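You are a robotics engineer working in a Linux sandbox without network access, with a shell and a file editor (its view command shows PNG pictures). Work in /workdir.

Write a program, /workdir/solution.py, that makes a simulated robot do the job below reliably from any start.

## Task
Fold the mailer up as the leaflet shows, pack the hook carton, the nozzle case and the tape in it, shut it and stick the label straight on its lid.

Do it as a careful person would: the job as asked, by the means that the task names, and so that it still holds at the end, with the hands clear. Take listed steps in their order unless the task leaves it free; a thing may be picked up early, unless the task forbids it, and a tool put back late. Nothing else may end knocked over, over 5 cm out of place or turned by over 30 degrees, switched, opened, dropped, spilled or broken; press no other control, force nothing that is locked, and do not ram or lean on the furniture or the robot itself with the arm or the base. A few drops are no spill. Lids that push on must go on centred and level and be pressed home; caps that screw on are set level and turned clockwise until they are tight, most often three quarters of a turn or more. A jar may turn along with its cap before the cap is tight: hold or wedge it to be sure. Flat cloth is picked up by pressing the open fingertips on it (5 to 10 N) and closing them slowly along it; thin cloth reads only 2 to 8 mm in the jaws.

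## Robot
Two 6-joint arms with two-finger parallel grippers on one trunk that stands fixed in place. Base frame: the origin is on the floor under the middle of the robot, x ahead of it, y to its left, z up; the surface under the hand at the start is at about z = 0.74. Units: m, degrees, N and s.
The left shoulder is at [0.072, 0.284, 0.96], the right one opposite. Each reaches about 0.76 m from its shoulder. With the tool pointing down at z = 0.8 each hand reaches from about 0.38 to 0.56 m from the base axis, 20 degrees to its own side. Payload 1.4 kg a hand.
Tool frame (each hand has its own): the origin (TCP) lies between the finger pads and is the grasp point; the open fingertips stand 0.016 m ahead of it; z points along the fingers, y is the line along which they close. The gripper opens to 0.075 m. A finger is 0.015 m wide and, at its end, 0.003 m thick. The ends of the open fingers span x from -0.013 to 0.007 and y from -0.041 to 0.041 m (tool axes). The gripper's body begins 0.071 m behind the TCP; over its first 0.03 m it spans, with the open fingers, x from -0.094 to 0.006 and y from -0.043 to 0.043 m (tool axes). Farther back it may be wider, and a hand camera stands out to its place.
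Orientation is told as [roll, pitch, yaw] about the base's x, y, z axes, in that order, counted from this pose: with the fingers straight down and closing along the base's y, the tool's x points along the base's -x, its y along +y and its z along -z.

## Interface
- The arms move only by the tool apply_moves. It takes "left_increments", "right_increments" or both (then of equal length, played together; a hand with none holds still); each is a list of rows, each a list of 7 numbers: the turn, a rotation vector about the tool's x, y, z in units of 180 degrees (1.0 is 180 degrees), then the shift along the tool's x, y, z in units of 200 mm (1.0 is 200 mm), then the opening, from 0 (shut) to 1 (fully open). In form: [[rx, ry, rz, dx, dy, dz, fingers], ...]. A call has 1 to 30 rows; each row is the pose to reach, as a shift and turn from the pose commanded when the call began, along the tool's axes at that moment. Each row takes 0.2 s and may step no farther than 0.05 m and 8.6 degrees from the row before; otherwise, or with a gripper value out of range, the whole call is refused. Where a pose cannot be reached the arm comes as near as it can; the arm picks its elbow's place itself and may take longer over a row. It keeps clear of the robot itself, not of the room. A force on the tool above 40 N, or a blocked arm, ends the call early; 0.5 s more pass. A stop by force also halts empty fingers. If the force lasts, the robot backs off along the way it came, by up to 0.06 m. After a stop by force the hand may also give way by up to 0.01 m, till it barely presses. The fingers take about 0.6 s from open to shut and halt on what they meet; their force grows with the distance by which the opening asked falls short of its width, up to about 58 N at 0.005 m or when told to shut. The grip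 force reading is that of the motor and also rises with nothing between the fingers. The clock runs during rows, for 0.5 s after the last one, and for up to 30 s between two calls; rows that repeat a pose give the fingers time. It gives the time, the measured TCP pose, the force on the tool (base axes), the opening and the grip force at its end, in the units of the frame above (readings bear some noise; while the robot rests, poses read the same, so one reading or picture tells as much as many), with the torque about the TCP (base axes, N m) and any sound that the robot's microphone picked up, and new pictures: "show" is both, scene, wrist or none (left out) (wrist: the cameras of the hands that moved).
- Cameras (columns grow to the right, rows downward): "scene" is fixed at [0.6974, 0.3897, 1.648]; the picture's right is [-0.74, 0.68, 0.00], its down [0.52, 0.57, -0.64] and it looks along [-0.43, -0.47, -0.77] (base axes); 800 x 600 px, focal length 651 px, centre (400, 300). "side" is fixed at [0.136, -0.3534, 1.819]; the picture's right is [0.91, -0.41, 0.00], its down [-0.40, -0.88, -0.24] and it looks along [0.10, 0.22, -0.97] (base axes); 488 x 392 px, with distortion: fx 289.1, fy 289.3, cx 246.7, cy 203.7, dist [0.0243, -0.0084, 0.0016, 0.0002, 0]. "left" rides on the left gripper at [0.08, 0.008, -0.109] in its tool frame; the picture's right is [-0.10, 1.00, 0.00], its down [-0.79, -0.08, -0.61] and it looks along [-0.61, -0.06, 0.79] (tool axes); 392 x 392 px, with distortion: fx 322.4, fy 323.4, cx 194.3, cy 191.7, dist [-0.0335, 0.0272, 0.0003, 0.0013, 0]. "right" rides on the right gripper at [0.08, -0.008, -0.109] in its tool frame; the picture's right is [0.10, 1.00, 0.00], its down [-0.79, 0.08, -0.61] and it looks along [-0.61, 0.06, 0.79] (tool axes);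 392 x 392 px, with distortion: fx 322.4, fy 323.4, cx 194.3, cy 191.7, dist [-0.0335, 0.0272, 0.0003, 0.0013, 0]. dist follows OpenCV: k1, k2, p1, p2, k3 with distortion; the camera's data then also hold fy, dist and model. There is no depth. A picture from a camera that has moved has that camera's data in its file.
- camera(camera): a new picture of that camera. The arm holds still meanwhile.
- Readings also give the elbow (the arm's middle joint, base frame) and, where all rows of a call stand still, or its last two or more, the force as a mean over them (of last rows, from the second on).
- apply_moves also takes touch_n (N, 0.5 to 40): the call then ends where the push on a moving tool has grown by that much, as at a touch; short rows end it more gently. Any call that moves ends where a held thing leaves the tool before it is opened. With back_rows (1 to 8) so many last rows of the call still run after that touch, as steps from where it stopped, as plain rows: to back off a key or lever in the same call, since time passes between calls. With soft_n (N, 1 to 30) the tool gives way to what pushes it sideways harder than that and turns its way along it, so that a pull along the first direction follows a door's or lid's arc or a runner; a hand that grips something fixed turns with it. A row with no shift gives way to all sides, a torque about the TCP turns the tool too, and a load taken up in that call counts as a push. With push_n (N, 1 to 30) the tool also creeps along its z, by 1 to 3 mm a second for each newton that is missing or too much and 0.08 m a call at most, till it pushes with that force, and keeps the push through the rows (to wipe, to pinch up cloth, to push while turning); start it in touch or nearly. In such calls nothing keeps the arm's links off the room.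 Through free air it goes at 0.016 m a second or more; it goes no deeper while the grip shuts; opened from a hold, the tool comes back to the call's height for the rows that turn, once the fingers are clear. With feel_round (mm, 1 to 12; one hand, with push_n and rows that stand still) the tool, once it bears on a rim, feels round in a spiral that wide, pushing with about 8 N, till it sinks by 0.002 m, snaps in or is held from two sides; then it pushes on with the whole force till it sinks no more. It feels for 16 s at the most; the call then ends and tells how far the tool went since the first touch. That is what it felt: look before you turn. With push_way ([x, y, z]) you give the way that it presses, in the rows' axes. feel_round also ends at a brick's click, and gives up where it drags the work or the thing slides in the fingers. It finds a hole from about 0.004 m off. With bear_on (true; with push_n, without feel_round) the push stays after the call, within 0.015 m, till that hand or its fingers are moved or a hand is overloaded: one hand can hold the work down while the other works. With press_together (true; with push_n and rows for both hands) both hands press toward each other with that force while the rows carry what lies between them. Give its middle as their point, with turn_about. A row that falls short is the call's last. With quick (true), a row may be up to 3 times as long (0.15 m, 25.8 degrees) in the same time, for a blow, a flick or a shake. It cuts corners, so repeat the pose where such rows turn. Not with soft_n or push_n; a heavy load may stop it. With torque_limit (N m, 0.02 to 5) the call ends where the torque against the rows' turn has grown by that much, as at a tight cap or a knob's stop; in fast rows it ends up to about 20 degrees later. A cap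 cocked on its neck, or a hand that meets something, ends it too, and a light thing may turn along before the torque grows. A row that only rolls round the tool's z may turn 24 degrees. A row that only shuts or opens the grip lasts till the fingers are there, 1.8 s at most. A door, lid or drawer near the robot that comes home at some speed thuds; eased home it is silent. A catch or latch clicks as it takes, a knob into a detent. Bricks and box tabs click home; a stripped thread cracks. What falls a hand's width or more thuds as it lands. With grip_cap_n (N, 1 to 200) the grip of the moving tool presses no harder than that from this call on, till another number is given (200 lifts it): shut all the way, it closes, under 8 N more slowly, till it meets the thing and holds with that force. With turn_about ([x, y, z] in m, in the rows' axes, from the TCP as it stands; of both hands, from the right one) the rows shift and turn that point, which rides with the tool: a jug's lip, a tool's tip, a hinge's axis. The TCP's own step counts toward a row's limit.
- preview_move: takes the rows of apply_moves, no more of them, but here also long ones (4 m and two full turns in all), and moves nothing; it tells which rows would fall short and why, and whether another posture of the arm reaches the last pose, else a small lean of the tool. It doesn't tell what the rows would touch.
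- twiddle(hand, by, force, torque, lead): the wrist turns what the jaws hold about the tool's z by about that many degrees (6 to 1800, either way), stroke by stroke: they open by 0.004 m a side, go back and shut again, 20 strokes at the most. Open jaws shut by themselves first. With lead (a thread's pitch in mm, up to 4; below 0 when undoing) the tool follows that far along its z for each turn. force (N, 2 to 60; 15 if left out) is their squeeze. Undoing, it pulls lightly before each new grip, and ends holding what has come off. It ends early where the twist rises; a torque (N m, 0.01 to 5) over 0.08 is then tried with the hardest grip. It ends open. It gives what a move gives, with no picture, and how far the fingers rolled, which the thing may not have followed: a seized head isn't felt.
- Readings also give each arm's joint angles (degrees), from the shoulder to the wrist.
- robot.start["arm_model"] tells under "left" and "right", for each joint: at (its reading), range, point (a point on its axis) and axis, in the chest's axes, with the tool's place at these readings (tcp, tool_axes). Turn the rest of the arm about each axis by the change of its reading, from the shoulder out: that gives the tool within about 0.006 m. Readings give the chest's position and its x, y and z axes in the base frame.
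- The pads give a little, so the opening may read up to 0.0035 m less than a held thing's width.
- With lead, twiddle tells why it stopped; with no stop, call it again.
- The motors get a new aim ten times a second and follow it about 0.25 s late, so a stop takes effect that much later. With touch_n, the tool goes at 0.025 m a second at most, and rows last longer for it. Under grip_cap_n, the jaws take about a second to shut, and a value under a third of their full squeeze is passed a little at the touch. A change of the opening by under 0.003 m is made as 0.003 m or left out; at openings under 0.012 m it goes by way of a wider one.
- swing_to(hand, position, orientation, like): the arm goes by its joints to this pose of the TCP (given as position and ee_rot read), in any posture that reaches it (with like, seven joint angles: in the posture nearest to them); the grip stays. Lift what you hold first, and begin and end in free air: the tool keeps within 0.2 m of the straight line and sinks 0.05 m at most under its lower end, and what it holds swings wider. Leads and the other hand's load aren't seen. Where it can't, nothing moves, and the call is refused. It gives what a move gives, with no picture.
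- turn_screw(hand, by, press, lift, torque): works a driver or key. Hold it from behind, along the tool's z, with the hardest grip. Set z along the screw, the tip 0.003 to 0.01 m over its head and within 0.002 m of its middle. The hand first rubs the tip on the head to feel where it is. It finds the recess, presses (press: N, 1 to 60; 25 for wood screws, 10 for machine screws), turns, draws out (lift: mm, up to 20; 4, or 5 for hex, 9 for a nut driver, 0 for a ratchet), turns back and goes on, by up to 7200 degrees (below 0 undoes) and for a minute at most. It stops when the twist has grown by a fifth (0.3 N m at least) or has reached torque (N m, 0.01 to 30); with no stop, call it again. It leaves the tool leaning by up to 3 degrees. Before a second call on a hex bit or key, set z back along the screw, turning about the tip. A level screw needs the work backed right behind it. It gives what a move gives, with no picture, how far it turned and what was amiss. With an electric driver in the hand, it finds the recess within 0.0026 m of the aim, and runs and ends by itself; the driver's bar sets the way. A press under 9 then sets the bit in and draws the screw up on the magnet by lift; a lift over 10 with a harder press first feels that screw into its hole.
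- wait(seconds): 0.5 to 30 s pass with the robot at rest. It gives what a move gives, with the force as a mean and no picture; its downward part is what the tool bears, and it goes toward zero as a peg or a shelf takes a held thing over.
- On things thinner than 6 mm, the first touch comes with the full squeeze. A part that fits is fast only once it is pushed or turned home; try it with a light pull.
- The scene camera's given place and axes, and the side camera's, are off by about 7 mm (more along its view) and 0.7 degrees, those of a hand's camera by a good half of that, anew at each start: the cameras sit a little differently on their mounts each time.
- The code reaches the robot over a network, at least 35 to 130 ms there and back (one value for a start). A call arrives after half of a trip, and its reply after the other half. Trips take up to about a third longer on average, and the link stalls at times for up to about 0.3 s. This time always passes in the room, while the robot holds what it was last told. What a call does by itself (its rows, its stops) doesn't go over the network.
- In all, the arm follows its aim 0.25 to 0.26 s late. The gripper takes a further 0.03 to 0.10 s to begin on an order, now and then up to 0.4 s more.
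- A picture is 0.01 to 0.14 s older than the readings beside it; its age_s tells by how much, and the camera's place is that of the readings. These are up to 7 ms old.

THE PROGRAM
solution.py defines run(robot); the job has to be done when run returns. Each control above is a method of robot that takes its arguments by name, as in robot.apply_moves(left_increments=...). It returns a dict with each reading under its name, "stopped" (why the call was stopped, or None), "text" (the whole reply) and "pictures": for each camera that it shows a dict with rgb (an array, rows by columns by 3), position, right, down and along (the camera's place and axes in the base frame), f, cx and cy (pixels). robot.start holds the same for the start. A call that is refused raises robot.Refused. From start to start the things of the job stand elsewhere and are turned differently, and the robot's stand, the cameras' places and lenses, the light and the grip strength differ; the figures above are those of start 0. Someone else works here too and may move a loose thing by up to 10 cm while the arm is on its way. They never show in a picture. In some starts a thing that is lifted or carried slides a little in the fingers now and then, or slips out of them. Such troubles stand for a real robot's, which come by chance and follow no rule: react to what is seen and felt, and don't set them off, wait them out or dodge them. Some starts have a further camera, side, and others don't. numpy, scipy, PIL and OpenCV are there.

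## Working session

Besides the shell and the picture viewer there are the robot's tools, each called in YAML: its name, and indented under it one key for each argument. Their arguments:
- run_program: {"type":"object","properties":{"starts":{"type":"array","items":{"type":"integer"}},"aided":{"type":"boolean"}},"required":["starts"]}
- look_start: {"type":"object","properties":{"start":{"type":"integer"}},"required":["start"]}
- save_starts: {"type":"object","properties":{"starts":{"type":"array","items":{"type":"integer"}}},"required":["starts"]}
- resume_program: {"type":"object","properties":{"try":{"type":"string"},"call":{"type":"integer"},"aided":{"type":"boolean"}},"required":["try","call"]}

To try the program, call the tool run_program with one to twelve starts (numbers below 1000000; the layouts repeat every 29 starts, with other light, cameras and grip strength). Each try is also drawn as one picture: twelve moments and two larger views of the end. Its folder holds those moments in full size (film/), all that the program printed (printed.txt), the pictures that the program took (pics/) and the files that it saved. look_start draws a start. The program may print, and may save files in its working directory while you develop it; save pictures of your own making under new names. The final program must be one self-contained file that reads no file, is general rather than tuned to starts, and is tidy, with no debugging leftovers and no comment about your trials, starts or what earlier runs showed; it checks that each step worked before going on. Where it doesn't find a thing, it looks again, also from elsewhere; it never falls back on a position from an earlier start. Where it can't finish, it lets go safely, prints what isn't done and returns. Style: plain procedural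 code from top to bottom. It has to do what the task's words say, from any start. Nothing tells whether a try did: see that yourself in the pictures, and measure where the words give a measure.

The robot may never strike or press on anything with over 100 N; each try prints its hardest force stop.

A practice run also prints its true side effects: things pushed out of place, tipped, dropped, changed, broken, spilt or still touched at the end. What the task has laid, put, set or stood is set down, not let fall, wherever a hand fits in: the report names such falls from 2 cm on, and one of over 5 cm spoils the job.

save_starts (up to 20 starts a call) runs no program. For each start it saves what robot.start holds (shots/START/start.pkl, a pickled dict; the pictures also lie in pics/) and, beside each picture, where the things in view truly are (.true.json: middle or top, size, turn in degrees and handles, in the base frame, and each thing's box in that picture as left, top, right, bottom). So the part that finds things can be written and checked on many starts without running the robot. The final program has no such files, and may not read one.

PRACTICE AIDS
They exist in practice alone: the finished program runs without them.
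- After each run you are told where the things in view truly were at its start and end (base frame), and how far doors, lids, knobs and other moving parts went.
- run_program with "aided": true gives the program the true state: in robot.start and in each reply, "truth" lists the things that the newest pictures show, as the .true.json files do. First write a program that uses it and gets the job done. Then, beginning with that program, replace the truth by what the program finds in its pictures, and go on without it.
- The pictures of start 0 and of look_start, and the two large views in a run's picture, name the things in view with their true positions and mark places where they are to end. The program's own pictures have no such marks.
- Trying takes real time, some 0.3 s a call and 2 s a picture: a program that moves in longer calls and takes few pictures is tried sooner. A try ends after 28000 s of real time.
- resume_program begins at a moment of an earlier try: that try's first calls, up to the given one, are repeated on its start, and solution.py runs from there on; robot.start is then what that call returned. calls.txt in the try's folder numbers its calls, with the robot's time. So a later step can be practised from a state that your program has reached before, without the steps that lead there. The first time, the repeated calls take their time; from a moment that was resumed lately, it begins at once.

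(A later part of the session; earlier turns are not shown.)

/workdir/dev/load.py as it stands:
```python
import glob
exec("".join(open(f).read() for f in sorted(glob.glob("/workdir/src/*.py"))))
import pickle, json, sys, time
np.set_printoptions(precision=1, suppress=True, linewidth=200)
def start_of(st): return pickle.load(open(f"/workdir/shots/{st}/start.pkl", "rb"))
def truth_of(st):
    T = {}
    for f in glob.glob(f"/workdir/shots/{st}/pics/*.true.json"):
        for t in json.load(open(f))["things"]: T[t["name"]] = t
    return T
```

resume_program:
  try: "087_start28"
  call: 368
  aided: true

```text
start 28: the program ran to its end; ended at 483 s after 21 calls; force stops 0; side effects: none; picture: runs/088_start28/film.png
truly, at the start (base frame, m): mailer middle [0.33, 0.002, 0.741], turned -86.0 degrees; hook carton middle [0.574, -0.285, 0.752], turned -83.0 degrees; mailer inside top [0.334, 0.002, 0.743], turned -86.0 degrees; nozzle case middle [0.494, -0.289, 0.752], turned -93.0 degrees; tape middle [0.414, -0.293, 0.752], turned 93.0 degrees; label middle [0.349, 0.374, 0.815], turned -88.0 degrees; mailer left outer wall middle [0.321, 0.127, 0.741], turned to -0.0 degrees (shut 90.0, open 0.0); mailer left wall top middle [0.319, 0.163, 0.741], turned to 0.0 degrees (shut 90.0, open 0.0); mailer left back ear middle [0.407, 0.121, 0.741], turned to 0.0 degrees (shut 90.0, open 0.0); mailer left front ear middle [0.237, 0.109, 0.741], turned to -0.0 degrees (shut 90.0, open 0.0); mailer left inner wall middle [0.316, 0.198, 0.741], turned to 0.0 degrees (shut 90.0, open 0.0); mailer back wall middle [0.416, 0.007, 0.741], turned to -0.0 degrees (shut 90.0, open 0.0); mailer front wall middle [0.244, -0.004, 0.741], turned to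 0.0 degrees (shut 90.0, open 0.0); mailer left lid wing middle [0.494, 0.119, 0.741], turned to 0.0 degrees (shut 90.0, open 0.0); mailer lid middle [0.501, 0.013, 0.741], turned to -0.0 degrees (shut 90.0, open 0.0); mailer right outer wall middle [0.338, -0.124, 0.741], turned to -0.0 degrees (shut 90.0, open 0.0)
truly, at the end (base frame, m): mailer middle [0.436, -0.001, 0.741], turned -95.0 degrees; hook carton middle [0.445, 0.051, 0.751], turned -10.0 degrees; mailer inside top [0.44, -0.001, 0.743], turned -95.0 degrees; nozzle case middle [0.44, 0.006, 0.751], turned -10.0 degrees; tape middle [0.405, -0.034, 0.751], turned 17.0 degrees; label middle [0.349, 0.374, 0.815], turned -88.0 degrees; mailer left lid wing middle [0.481, 0.093, 0.86], turned to 52.3 degrees (shut 90.0, open 0.0); mailer right lid wing middle [0.465, -0.101, 0.86], turned to 50.5 degrees (shut 90.0, open 0.0); mailer left wall top middle [0.444, 0.089, 0.807], turned to 80.0 degrees (shut 90.0, open 0.0); mailer right wall top middle [0.429, -0.091, 0.807], turned to 81.1 degrees (shut 90.0, open 0.0); mailer left outer wall middle [0.444, 0.093, 0.774], turned to 89.7 degrees (shut 90.0, open 0.0); mailer left inner wall middle [0.444, 0.085, 0.776], turned to 99.2 degrees (shut 90.0, open 0.0); mailer right outer wall middle [0.429, -0.094, 0.774], turned to 89.6 degrees (shut 90.0, open 0.0); mailer right inner wall middle [0.429, -0.087, 0.776], turned to 98.2 degrees (shut 90.0, open 0.0); mailer left back ear middle [0.474, 0.087, 0.772], turned to 89.5 degrees (shut 90.0, open 0.0); mailer tuck flap middle [0.465, -0.003, 0.917], turned to 80.1 degrees (shut 90.0, open 0.0)
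truly, parts that move: mailer left outer wall turns from 90 (shut) to 0 (open) degrees: -0 at the start, -0 to 90.3 on the way, 89.7 at the end; mailer left wall top turns from 90 (shut) to 0 (open) degrees: 0 at the start, 0 to 80.3 on the way, 80 at the end; mailer left back ear turns from 90 (shut) to 0 (open) degrees: 0 at the start, 0 to 89.5 on the way, 89.5 at the end; mailer left front ear turns from 90 (shut) to 0 (open) degrees: -0 at the start, -0 to -0 on the way, -0 at the end; mailer left inner wall turns from 90 (shut) to 0 (open) degrees: 0 at the start, 0 to 100.2 on the way, 99.2 at the end; mailer back wall turns from 90 (shut) to 0 (open) degrees: -0 at the start, -0 to 91.1 on the way, 90.2 at the end; mailer front wall turns from 90 (shut) to 0 (open) degrees: 0 at the start, 0 to 89.5 on the way, 89.5 at the end; mailer left lid wing turns from 90 (shut) to 0 (open) degrees: 0 at the start, 0 to 92.5 on the way, 52.3 at the end
0.0 L=-3.5 RIW=98.2 RLW=84.3 ROW=89.6 RWT=81.1 TF=78.1
     l tip [ 33.1  58.8 160.2] lag [-0.1  3.3 -0.9] rot [0.8 0.1 0.1] F [-3.9  2.6  1. ] op 72.0 
       grip 0.4
     r tip [ 31.9 -58.2 160.7] lag [-1.3 -2.8 -0.5] rot [-0.9  0.2 -0. ] F [-0.  -1.4  0.1] op 72.0 
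       grip 0.0
lid -2 BW=90.8 FW=89.4 LIW=99.3 LLW=89.2 LOW=89.7 LWT=80.0 L=-2.5 RIW=98.2 RLW=84.7 ROW=89.6 RWT=81.1 TF=81.9
     l tip [ 32.5  57.9 153.4] lag [-0.7  2.4  0.2] rot [0.7 0.  0.1] F [1.  2.9 1.8] op 72.0 
       grip 0.5
     r tip [ 32.5 -58.1 154. ] lag [-0.7 -2.7  0.9] rot [-0.8  0.1 -0. ] F [ 1.1 -1.6  2.3] op 72.0 
       grip 0.2
lid 10 BW=91.0 FW=89.4 LIW=99.3 LLW=89.9 LOW=89.7 LWT=80.0 L=5.9 RIW=98.2 RLW=84.2 ROW=89.6 RWT=81.1 TF=89.5
     l tip [ 17.9  57.3 145.3] lag [ 2.2  1.8 -0.3] rot [ 0.3 -0.3  0. ] F [3.5 2.7 1.6] op 72.0 
       grip 0.6
     r tip [ 18.5 -58.9 144.4] lag [ 2.7 -3.4 -1.3] rot [-0.5 -0.6 -0.2] F [ 4.4 -1.2  0.5] op 72.0 
       grip 0.9
lid 20 BW=91.1 FW=89.4 LIW=99.3 LLW=90.8 LOW=89.7 LWT=80.0 L=12.6 RIW=98.2 RLW=87.8 ROW=89.6 RWT=81.1 TF=99.3
     l tip [  5.9  57.1 139.1] lag [1.  1.7 0.7] rot [-0.1 -0.1 -0.1] F [3.8 2.  1.3] op 72.0 
       grip 1.6
     r tip [  6.5 -57.6 138. ] lag [ 1.6 -2.1 -0.3] rot [-0.4 -0.4 -0. ] F [ 1.6 -2.   0.9] op 72.0 
       grip 0.6
lid 30 BW=91.1 FW=89.5 LIW=99.3 LLW=92.1 LOW=89.7 LWT=80.0 L=12.1 RIW=98.2 RLW=89.0 ROW=89.6 RWT=81.1 TF=105.4
     l tip [ -5.   56.  131.3] lag [-0.2  0.6  0.9] rot [-0.   0.4 -0.2] F [1.7 1.3 2.9] op 72.0 
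       grip 1.1
     r tip [ -4.2 -56.9 130.8] lag [ 0.7 -1.5  0.3] rot [-0.2 -0.2  0. ] F [ 4.3 -0.8  0.8] op 72.0 
       grip 0.5
lid 40 BW=91.1 FW=89.5 LIW=99.3 LLW=91.2 LOW=89.7 LWT=80.0 L=11.0 RIW=98.2 RLW=88.9 ROW=89.6 RWT=81.1 TF=110.6
     l tip [-15.   56.2 122.5] lag [-0.2  0.7  1.1] rot [-0.   0.4 -0.2] F [ 2.4  0.  -0.2] op 72.0 
       grip 0.0
     r tip [-15.  -56.7 120.7] lag [-0.2 -1.2 -0.8] rot [-0.1  0.1  0.1] F [ 3.1 -1.2  0.4] op 72.0 
       grip 0.6
low BW=91.1 FW=89.5 LIW=99.2 LLW=52.5 LOW=90.3 LWT=80.0 L=9.2 RIW=98.2 RLW=50.6 ROW=90.0 RWT=81.1 TF=114.1
     l tip [-37.8  61.9  97. ] lag [ 1.4 -3.6  5.6] rot [-1.4  0.1 -0.3] F [2.3 0.4 3.6] op 71.7 
       grip 0.0
     r tip [-38.6 -65.   93.9] lag [0.6 0.5 2.5] rot [0.3 0.  0.2] F [1.4 0.7 1.4] op 72.0 
       grip 0.1
tucked t483 moved [11.9  2.5] -2 tilt 0 LFE=90? LO=90 LT=80 LI=99 RFE=90? RO=90 RT=81 RI=98 back=90 lid=-2 flap=80 RBE=90? RW=50 front=90 LBE=90? LW=52
CK l call 389 t 483.0 wall 88
```

```bash
cd /workdir && python3 dev/show.py 088 && python3 dev/show.py 088 "[2,5,6,8]" 520 4
```

```text
[(0, '', 'scene'), (1, '', 'side'), (2, 'pressed', 'scene'), (3, 'lid -2', 'scene'), (4, 'lid 10', 'scene'), (5, 'lid 20', 'scene'), (6, 'lid 30', 'scene'), (7, 'lid 40', 'scene'), (8, 'low', 'scene'), (9, 'tucked', 'scene'), (10, 'tucked', 'side')]
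```

View /workdir/v/a.png

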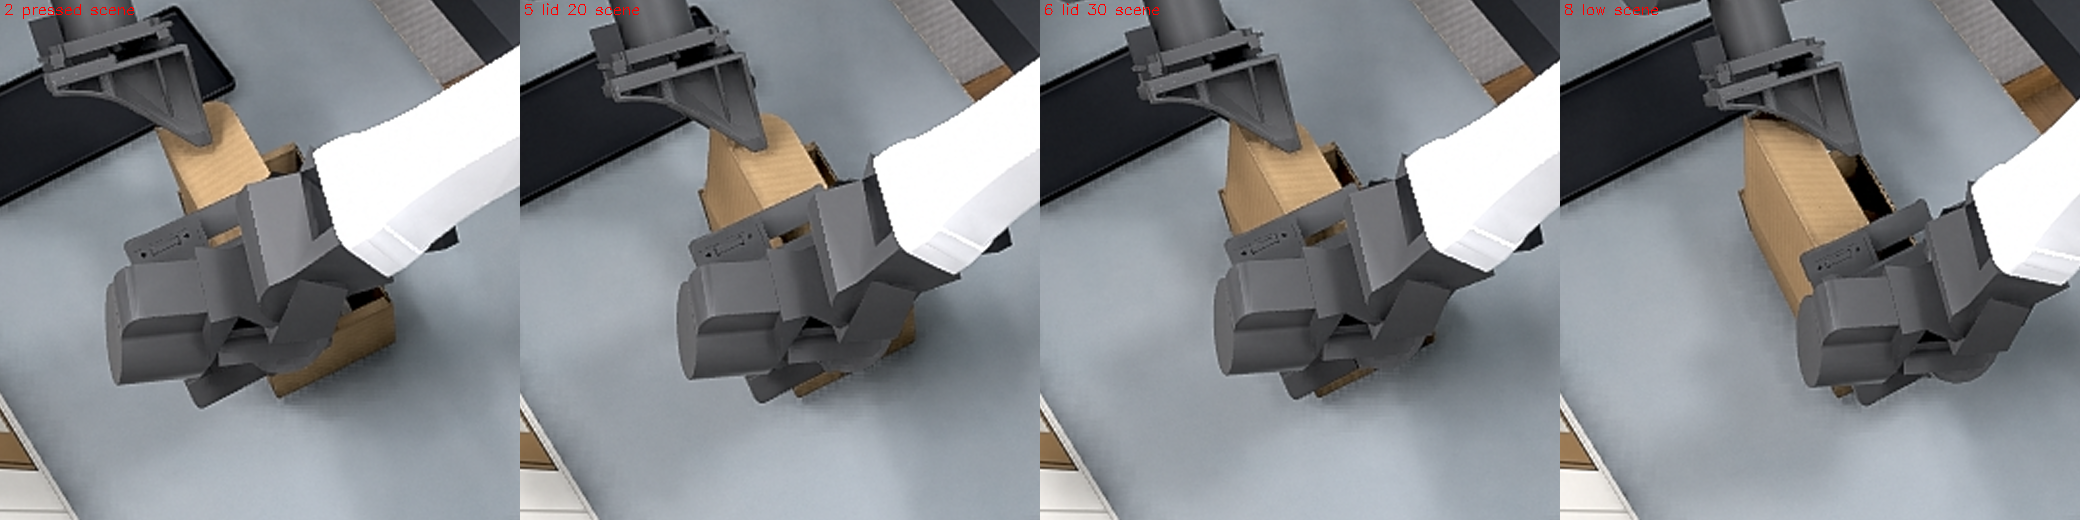

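```bash
cd /workdir && ls && cat src/a_base.py
```

```text
__pycache__
dev
mk.sh
pics
runs
shots
solution.py
src
start0
v
"""Fold a roll-end mailer, pack three things in it, shut it and label it.

Lengths are in metres unless a name or comment says mm; angles are in degrees.
The mailer's frame has its origin on the table under the middle of the base panel,
u toward the lid, v to the left and z up.
"""
import re
from collections import namedtuple
from types import SimpleNamespace

import cv2
import numpy as np
from scipy.ndimage import map_coordinates
from scipy.optimize import least_squares
from scipy.spatial.transform import Rotation

HANDS = ("left", "right")
SIGN = {"left": 1, "right": -1}
OTHER = {"left": "right", "right": "left"}
TABLE = 0.74
JAW = 0.075
STIFFNESS = 2.7  # of an arm against an upward push, N per mm
X, Y, Z = np.eye(3)
DOWN = np.diag([-1.0, 1.0, -1.0])
TIP = np.array([0.0, 0.0, 0.016])
LIMITS = np.array([[-148, 173], [-88, 118], [25, 175], [-88, 88], [2, 178], [-118, 118]], float)
UPPER_ARM, FOREARM, WRIST_LINK = 0.264, (0.245, 0.06), 0.074
WRIST = np.array([-0.044, 0.0, -0.1663])

S = SimpleNamespace()


class Failed(Exception):
    """A step that did not work and cannot be made good."""


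# ---------------------------------------------------------------- geometry

def turn(axis, degrees):
    """Rotation matrix about a unit axis."""
    return cv2.Rodrigues(np.asarray(axis, float) * np.radians(degrees))[0]


def turn_of(R):
    """Rotation vector of a matrix, in degrees."""
    return Rotation.from_matrix(R).as_rotvec(degrees=True)


def unit(v):
    return np.asarray(v, float) / np.linalg.norm(v)


def from_angles(angles):
    return Rotation.from_euler("xyz", angles, degrees=True).as_matrix() @ DOWN


# ---------------------------------------------------------------- arms

def joints(hand, p, R):
    """Joint angles for a tool pose, or None beyond the arm's length."""
    s = SIGN[hand]
    wrist = p + R @ WRIST - [0.06, 0.3 * s, 0.96]
    heading = np.arctan2(wrist[1], wrist[0])
    out = np.array([np.cos(heading), np.sin(heading), 0.0])
    across = np.array([-out[1], out[0], 0.0])
    pitch = np.arctan2(R[:, 2] @ out, R[2, 2]) % (2 * np.pi)
    link = np.sin(pitch) * out + np.cos(pitch) * Z
    hinge = np.cos(pitch) * -out + np.sin(pitch) * Z
    end = wrist - WRIST_LINK * link
    r, h, fore = end @ out - 0.02, end[2], np.hypot(*FOREARM)
    cosine = (r * r + h * h - UPPER_ARM ** 2 - fore ** 2) / (2 * UPPER_ARM * fore)
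    if abs(cosine) > 1:
        return None
    bend = np.arccos(cosine)
    shoulder = np.arctan2(r, h) - np.arctan2(fore * np.sin(bend), UPPER_ARM + fore * np.cos(bend))
    elbow = bend + np.arctan2(FOREARM[1], FOREARM[0])
    lean = np.pi / 2 + s * np.arcsin(np.clip(R[:, 2] @ across, -1, 1))
    roll = s * np.arctan2(-R[:, 1] @ hinge, -R[:, 0] @ hinge)
    return np.degrees([-s * heading, shoulder, elbow, pitch - shoulder - elbow, lean, roll])


def tool_pose(hand, q):
    s = SIGN[hand]
    R = turn(Z, -s * q[0])
    p = np.array([0.06, 0.3 * s, 0.96]) + 0.02 * R[:, 0]
    R = R @ turn(Y, q[1])
    p = p + UPPER_ARM * R[:, 2]
    R = R @ turn(Y, q[2])
    p = p + R @ [-FOREARM[1], 0, FOREARM[0]]
    R = R @ turn(Y, q[3])
    p = p + WRIST_LINK * R[:, 2]
    R = R @ turn(X, -s * (q[4] - 90)) @ turn(Z, -s * q[5])
    return p - R @ WRIST, R


def room(hand, p, R):
    """Degrees left to the nearest joint limit at this pose."""
    q = joints(hand, p, R)
    return -90.0 if q is None else min((q - LIMITS[:, 0]).min(), (LIMITS[:, 1] - q).min())


def true_pose(hand, p, R, errors=None):
    """Where the tool really is when the motors read this pose.

    The errors are six joint offsets, a shift of the arm's foot (mm) and the sag of two joints.
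    """
    e = S.errors[hand] if errors is None else errors
    q = joints(hand, p, R)
    if q is None:
        return p, R
    q = q + e[:6]
    q[2] += e[9] * np.sin(np.radians(q[1] + q[2]))
    q[3] += e[10] * np.sin(np.radians(q[1] + q[2] + q[3]))
    p, R = tool_pose(hand, q)
    return p + e[6:9] / 1000, R


def read_pose(hand, p, R):
    """The pose to command so that the tool really gets to this one."""
    aim_p, aim_R = p, R
    for _ in range(3):
        got_p, got_R = true_pose(hand, aim_p, aim_R)
        aim_p, aim_R = aim_p + p - got_p, R @ got_R.T @ aim_R
    return aim_p, Rotation.from_matrix(aim_R).as_matrix()


def reading(hand):
    return np.array(S.last[hand + "_position"]), from_angles(S.last[hand + "_ee_rot"])


def where(hand):
    """The true pose of the TCP now."""
    return true_pose(hand, *reading(hand))


def aim(hand):
    """The true pose that the hand was last sent to."""
    return true_pose(hand, *S.command[hand])


def rows_between(ways, step, swing):
    """Cut each hand's list of (place, axes, opening) into equally many short rows."""
    rows = {hand: [] for hand in ways}
    now = {hand: aim(hand) for hand in ways}
    for index in range(max(len(way) for way in ways.values())):
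        goal = {hand: way[min(index, len(way) - 1)] for hand, way in ways.items()}
        shift = {hand: goal[hand][0] - now[hand][0] for hand in ways}
        spin = {hand: turn_of(goal[hand][1] @ now[hand][1].T) for hand in ways}
        count = max(max(np.linalg.norm(shift[h]) / step, np.linalg.norm(spin[h]) / swing) for h in ways)
        count = max(1, int(np.ceil(count - 0.01)))
        for hand in ways:
            for part in np.arange(1, count + 1) / count:
                pose = now[hand][0] + part * shift[hand], turn(spin[hand], part) @ now[hand][1]
                rows[hand].append((*read_pose(hand, *pose), goal[hand][2]))
            now[hand] = goal[hand][:2]
    return rows


def send(rows, **options):
    """One call of up to 30 rows; tells whether a hand fell short."""
    increments = {}
    for hand in rows:
        p0, R0 = S.command[hand]
        increments[hand + "_increments"] = [
            [*(turn_of(R0.T @ R) / 180), *(R0.T @ (p - p0) / 0.2), float(np.clip(opening / JAW, 0, 1))]
            for p, R, opening in rows[hand]]
    S.last = S.robot.apply_moves(**increments, **options)
    S.heard += re.findall(r"click|thud", S.last["text"])
    fell_short = False
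    for hand in rows:
        p, R, S.opening[hand] = rows[hand][-1]
        short = hand + " hand out of reach" in S.last["text"]
        S.command[hand] = reading(hand) if S.last["stopped"] or short else (p, R)
        fell_short |= short
    return fell_short


def move(ways, step=0.035, swing=7.5, rest=0, holding=False, **options):
    """Take one or both hands through their waypoints; False if they stopped or fell short.

    Card that slips off the fingers ends a call; unless a thing is being held, the move then goes on.
    """
    rows = rows_between(ways, step, swing)
    rows = {hand: way + way[-1:] * rest for hand, way in rows.items()}
    while all(rows.values()):
        fell_short = send({hand: way[:30] for hand, way in rows.items()}, **options)
        slipped = re.search(r"row (\d+).*left the tool", S.last["stopped"] or "")
        if slipped and not holding and not fell_short:
            ahead = {hand: way[int(slipped[1]) - 1:] for hand, way in rows.items()}
            rows = rows_between({hand: [(*true_pose(hand, p, R), opening) for p, R, opening in way]
                                 for hand, way in ahead.items()}, step, swing)
        elif S.last["stopped"] or fell_short:
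            return False
        else:
            rows = {hand: way[30:] for hand, way in rows.items()}
    return True


def go(hand, p, R, opening=None, **options):
    return move({hand: [(p, R, S.opening[hand] if opening is None else opening)]}, **options)


def travel(goals):
    """Take hands through free air to their waypoints by turning each joint evenly."""
    ways = {}
    for hand, (p, R, opening) in goals.items():
        first, last = joints(hand, *aim(hand)), joints(hand, p, R)
        between = [] if first is None or last is None else np.linspace(first, last, 5)[1:-1]
        ways[hand] = [(*tool_pose(hand, q), opening) for q in between] + [(p, R, opening)]
    return move(ways, step=0.045)


def park_pose(hand):
    return np.array([0.29, 0.38 * SIGN[hand], 0.97]), DOWN, S.opening[hand]


def begin(robot):
    S.robot, S.last, S.heard = robot, robot.start, []
    S.command = {hand: reading(hand) for hand in HANDS}
    S.opening = {hand: S.last[hand + "_opening"] for hand in HANDS}
    S.errors = {hand: np.zeros(17) for hand in HANDS}
    S.fixed = {name: camera_of(picture) for name, picture in robot.start["pictures"].items() if name not in HANDS}
    S.mount = {}
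    for hand in HANDS:
        camera, (p, R) = camera_of(robot.start["pictures"][hand]), reading(hand)
        S.mount[hand] = camera._replace(p=R.T @ (camera.p - p), R=R.T @ camera.R)
```

```bash
cd /workdir && cat src/c_frame.py src/d_model.py src/h_lid.py dev/e3.py
```

```text
# ---------------------------------------------------------------- poses in the mailer's frame

def stance(yaw=0.0, ahead=0.0, out=0.0):
    """Axes of the left tool in the mailer's frame.

    From pointing down with the camera toward the robot, it is turned about the vertical (90 puts the camera
    inward), leans outward and then points so far ahead.
    """
    return turn(Y, -ahead) @ turn(X, -out) @ turn(Z, yaw) @ DOWN


def at(hand, point, axes, opening=0.0, finger=0):
    """Waypoint that puts the fingertips (or with finger 1 or -1, that one's pad) at a point.

    Point and opening are in mm. All is told as for the left hand and mirrored for the right.
    """
    origin, frame = frame_of(S.pose)
    mirror = np.diag([1, SIGN[hand], 1])
    p = (np.array(point) - finger * opening / 2 * axes[:, 1]) / 1000 - axes @ TIP
    return origin + frame @ mirror @ p, frame @ mirror @ axes @ mirror, opening / 1000


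def trace(hand, way, **options):
    """Take the fingertips along waypoints, each given as for at()."""
    return move({hand: [at(hand, *stop) for stop in way]}, **options)


def polar(angle, along, above=0.0):
    """Level distance from a crease and height of a point on a panel that is folded up by this angle."""
    c, s = np.cos(np.radians(angle)), np.sin(np.radians(angle))
    return along * c - above * s, 1.5 + along * s + above * c




def lag(hand):
    """How far the fingertips are held back from where they were sent (mm, told as for the left hand)."""
    (p, R), (aim_p, aim_R) = where(hand), aim(hand)
    return frame_of(S.pose)[1].T @ (p + R @ TIP - aim_p - aim_R @ TIP) * 1000 * [1, SIGN[hand], 1]


def hold(hand, u, v, axes, opening=0.0):
    """Pin the card to the table with the fingertips."""
    trace(hand, [((u, v, 60), axes, opening), ((u, v, 14), axes, opening)])
    trace(hand, [((u, v, -2), axes, opening)], step=0.006)


def lift_edge(hand, u, v, length, top=48, opening=55):
    """Pry a flat side panel off the table: one pad pushes on its cut edge and takes it up briskly by friction.

    While the edge is on the pad it holds the fingers back, which tells that it came along.
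    """
    def pad(out, z):
        return (u, v + out, z), stance(0, 3, 8), opening, 1

    trace(hand, [pad(10, 50)])
    for push in (14, 17, 11, 20):
        trace(hand, [pad(10, 12)])
        trace(hand, [pad(10, -5)], step=0.005)
        floor = lag(hand)[2] - 5
        trace(hand, [pad(9, floor - 0.5), pad(-push, floor - 0.5)], step=0.005)
        arc = [polar(angle, length) for angle in np.linspace(0, top, 4)[1:]]
        trace(hand, [pad(out - length - push, floor + z - 2.5) for out, z in arc], step=0.02)
        held = lag(hand)[1] > 6.5
        trace(hand, [pad(12, 45)])
        if held:
            return
    raise Failed("a panel does not come off the table")


def pause(seconds):
    S.last = S.robot.wait(seconds=seconds)
# ---------------------------------------------------------------- the mailer as hinged panels

def both_sides(half):
    return half + [(u, -v) for u, v in half[::-1]]


# Each panel: the one it hangs on, the way from its crease to its end, how far out that crease lies, and its
# outline in the flat blank (mm). Side panels are given for the left and mirrored.
MIDDLE_PANELS = {
    "front": ("base", (-1, 0), 54, both_sides([(-54, 90), (-118.5, 90), (-118.5, 10), (-113, 8.5), (-109.5, 4)])),
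    "back": ("base", (1, 0), 54, both_sides([(54, 90), (118.5, 90)])),
    "lid": ("back", (1, 0), 118.5, both_sides([(118.5, 82.5), (223, 82.5)])),
    "flap": ("lid", (1, 0), 223, both_sides([(223, 77.5), (263, 77.5), (272.6, 74.4), (279.5, 67.4), (282.8, 58)]))}
SIDE_PANELS = {
    "front ear": ("front", 90, [(-116.5, 90), (-114.8, 115.3), (-100.6, 139.5), (-60, 139.5), (-56, 90)]),
    "back ear": ("back", 90, [(56, 90), (60, 139.5), (100.6, 139.5), (114.8, 115.3), (116.5, 90)]),
    "wing": ("lid", 82.5, [(120, 82.5), (127.4, 102.8), (135.4, 113.6), (148.6, 126.4), (165.3, 138), (196.8, 138),
                           (217, 82.5)]),
    "outer": ("base", 93.3, [(-55.1, 93.3), (-55.1, 158.4), (55.1, 158.4), (55.1, 93.3)]),
    "top": ("outer", 158.4, [(-51.2, 158.4), (-51.2, 165.1), (51.2, 165.1), (51.2, 158.4)]),
    "inner": ("top", 165.1, [(-51, 165.1), (-47.8, 227.3), (47.8, 227.3), (51, 165.1)])}
PANELS = {"base": (None, None, 0, both_sides([(-54, 93.3), (54, 93.3)])), **MIDDLE_PANELS}
for _hand in HANDS:
    for _name, (_parent, _crease, _outline) in SIDE_PANELS.items():
        PANELS[_hand + " " + _name] = (_parent if _parent in PANELS else _hand + " " + _parent, (0, SIGN[_hand]),
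                                       _crease, [(u, v * SIGN[_hand]) for u, v in _outline[::SIGN[_hand]]])


def placings(folds):
    """For each panel the turn and shift (mm) that take it from the flat blank to its place in the mailer's frame."""
    placed = {"base": (np.eye(3), np.zeros(3))}
    for name, (parent, way, crease, _) in list(PANELS.items())[1:]:
        R, p = placed[parent]
        hinge = np.array([way[0] * crease, way[1] * crease, 1.5])
        fold = turn([way[1], -way[0], 0], folds.get(name, 0))
        placed[name] = R @ fold, p + R @ (hinge - fold @ hinge)
    return placed


def grip(panel, folds, uv, slant, opening=0.0):
    """Stop that pinches a left panel at a point of the flat blank.

    Seen on the flat blank, the hand comes from the left, or by the slant from the lid's side.
    """
    R, p = placings(folds)[panel]
    back = R @ [np.sin(np.radians(slant)), np.cos(np.radians(slant)), 0]
    return R @ np.r_[uv, 1.5] + p, np.column_stack([np.cross(R[:, 2], back), -R[:, 2], -back]), opening
# ---------------------------------------------------------------- the lid

def on_lid(lid, flap, u, v):
    """Point on the outer face of the lid or its flap, from its place on the flat blank."""
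    R, p = placings({"back": 90, "lid": lid, "flap": flap})["lid" if u < 223 else "flap"]
    return R @ [u, v, 0] + p


def take_side(hand):
    """Pinch a finished side wall from above."""
    axes = leaning(0, 48)
    trace(hand, [((-40, 110, 150), axes, 26), ((-25, 90, 100), axes, 26)])
    trace(hand, [((-6, 90, 46), axes, 26)], step=0.015)
    trace(hand, [((-6, 90, 46), axes, 0)], rest=3, grip_cap_n=200)


def crease_flap():
    """Pinch the flap and fold it right over, so that it springs back to about square.

    The lid is tipped back meanwhile, as the hand cannot point upward.
    """
    def stop(lid, flap, opening=0, back=0):
        point, axes, _ = grip("flap", {"back": 90, "lid": lid, "flap": flap}, (254, 50), 35)
        return point - back * axes[:, 2], axes @ turn(Z, 180), opening

    lid = S.folds["back"] + S.folds["lid"] - 90
    travel({"right": at("right", *stop(lid, 0, 45, 60))})
    trace("right", [stop(lid, 0, 45)], step=0.02)
    trace("right", [stop(lid, 0)], rest=3, grip_cap_n=200)
    peek("pinched", "scene", *HANDS)
    for state in ((-15, 30), (-30, 70), (-44, 110), (-53, 135), (-55, 146)):
        trace("right", [stop(*state)], swing=5)
        peek("%d %d" % state, "scene", *HANDS)
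    pause(4)
    trace("right", [stop(-44, 115), stop(-25, 90), stop(0, 80)], swing=5)
    peek("back", "scene", *HANDS)
    trace("right", [stop(0, 80, 24)], rest=2)
    trace("right", [stop(-4, 80, 24, 55)])


def crease_wings():
    """Pinch both wings and fold them square; they spring half way back."""
    def stop(bend, opening, back):
        point, axes, _ = grip("left wing", {"back": 90, "lid": lid, "left wing": bend}, (176, 120), 22)
        return point - back * axes[:, 2], axes, opening

    def both(*states, **options):
        move({hand: [at(hand, *stop(*state)) for state in states] for hand in HANDS}, **options)

    lid = S.folds["back"] + S.folds["lid"] - 90
    travel({hand: at(hand, *stop(3, 50, 50)) for hand in HANDS})
    both((0, 50, 0), step=0.02)
    both((0, 0, 0), rest=3, grip_cap_n=200)
    lid = 0
    both(*[(bend, 0, 0) for bend in np.linspace(0, 91, 8)])
    peek("square", "scene", *HANDS)
    pause(3)
    lid = 6
    both((70, 0, 0), (48, 0, 0))
    both((48, 24, 0), rest=2)
    both((48, 24, 45))


def tuck_wings():
    """With open jaws, one finger of each hand presses its wing square while the other bears on the flap.

    That tips the lid till the wings are inside the side walls, and on, so that it stays there.
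    """
    def stop(lid, out=0, up=0):
        point = on_lid(lid, S.folds["flap"], 223 + np.interp(lid, [0, 38], [27, 1]), 30 + out)
        return point + [0, 0, up], leaning(45, 5), 72, -1

    def both(*states, **options):
        move({hand: [at(hand, *stop(*state)) for state in states] for hand in HANDS}, **options)

    lid = S.folds["back"] + S.folds["lid"] - 90
    travel({hand: at(hand, *stop(lid, 65, 12)) for hand in HANDS})
    both((lid, 0, 8), step=0.012)
    peek("pressed", "scene", *HANDS)
    for lid in (lid, 10, 20, 30, 40):
        both((lid,), step=0.008)
        peek("lid %d" % lid, "scene", *HANDS)
    both((50, 6), (61, 10), step=0.008)
    peek("low", "scene", *HANDS)
    both((45, 10), (28, 14, 10), step=0.015)
    both((28, 75, 15))
def run(robot):
    restore(robot, "/workdir/runs/087_start28/ck_k.pkl")
    locate()
    tuck_wings(); locate("tucked"); checkpoint("l")
    dump()
```

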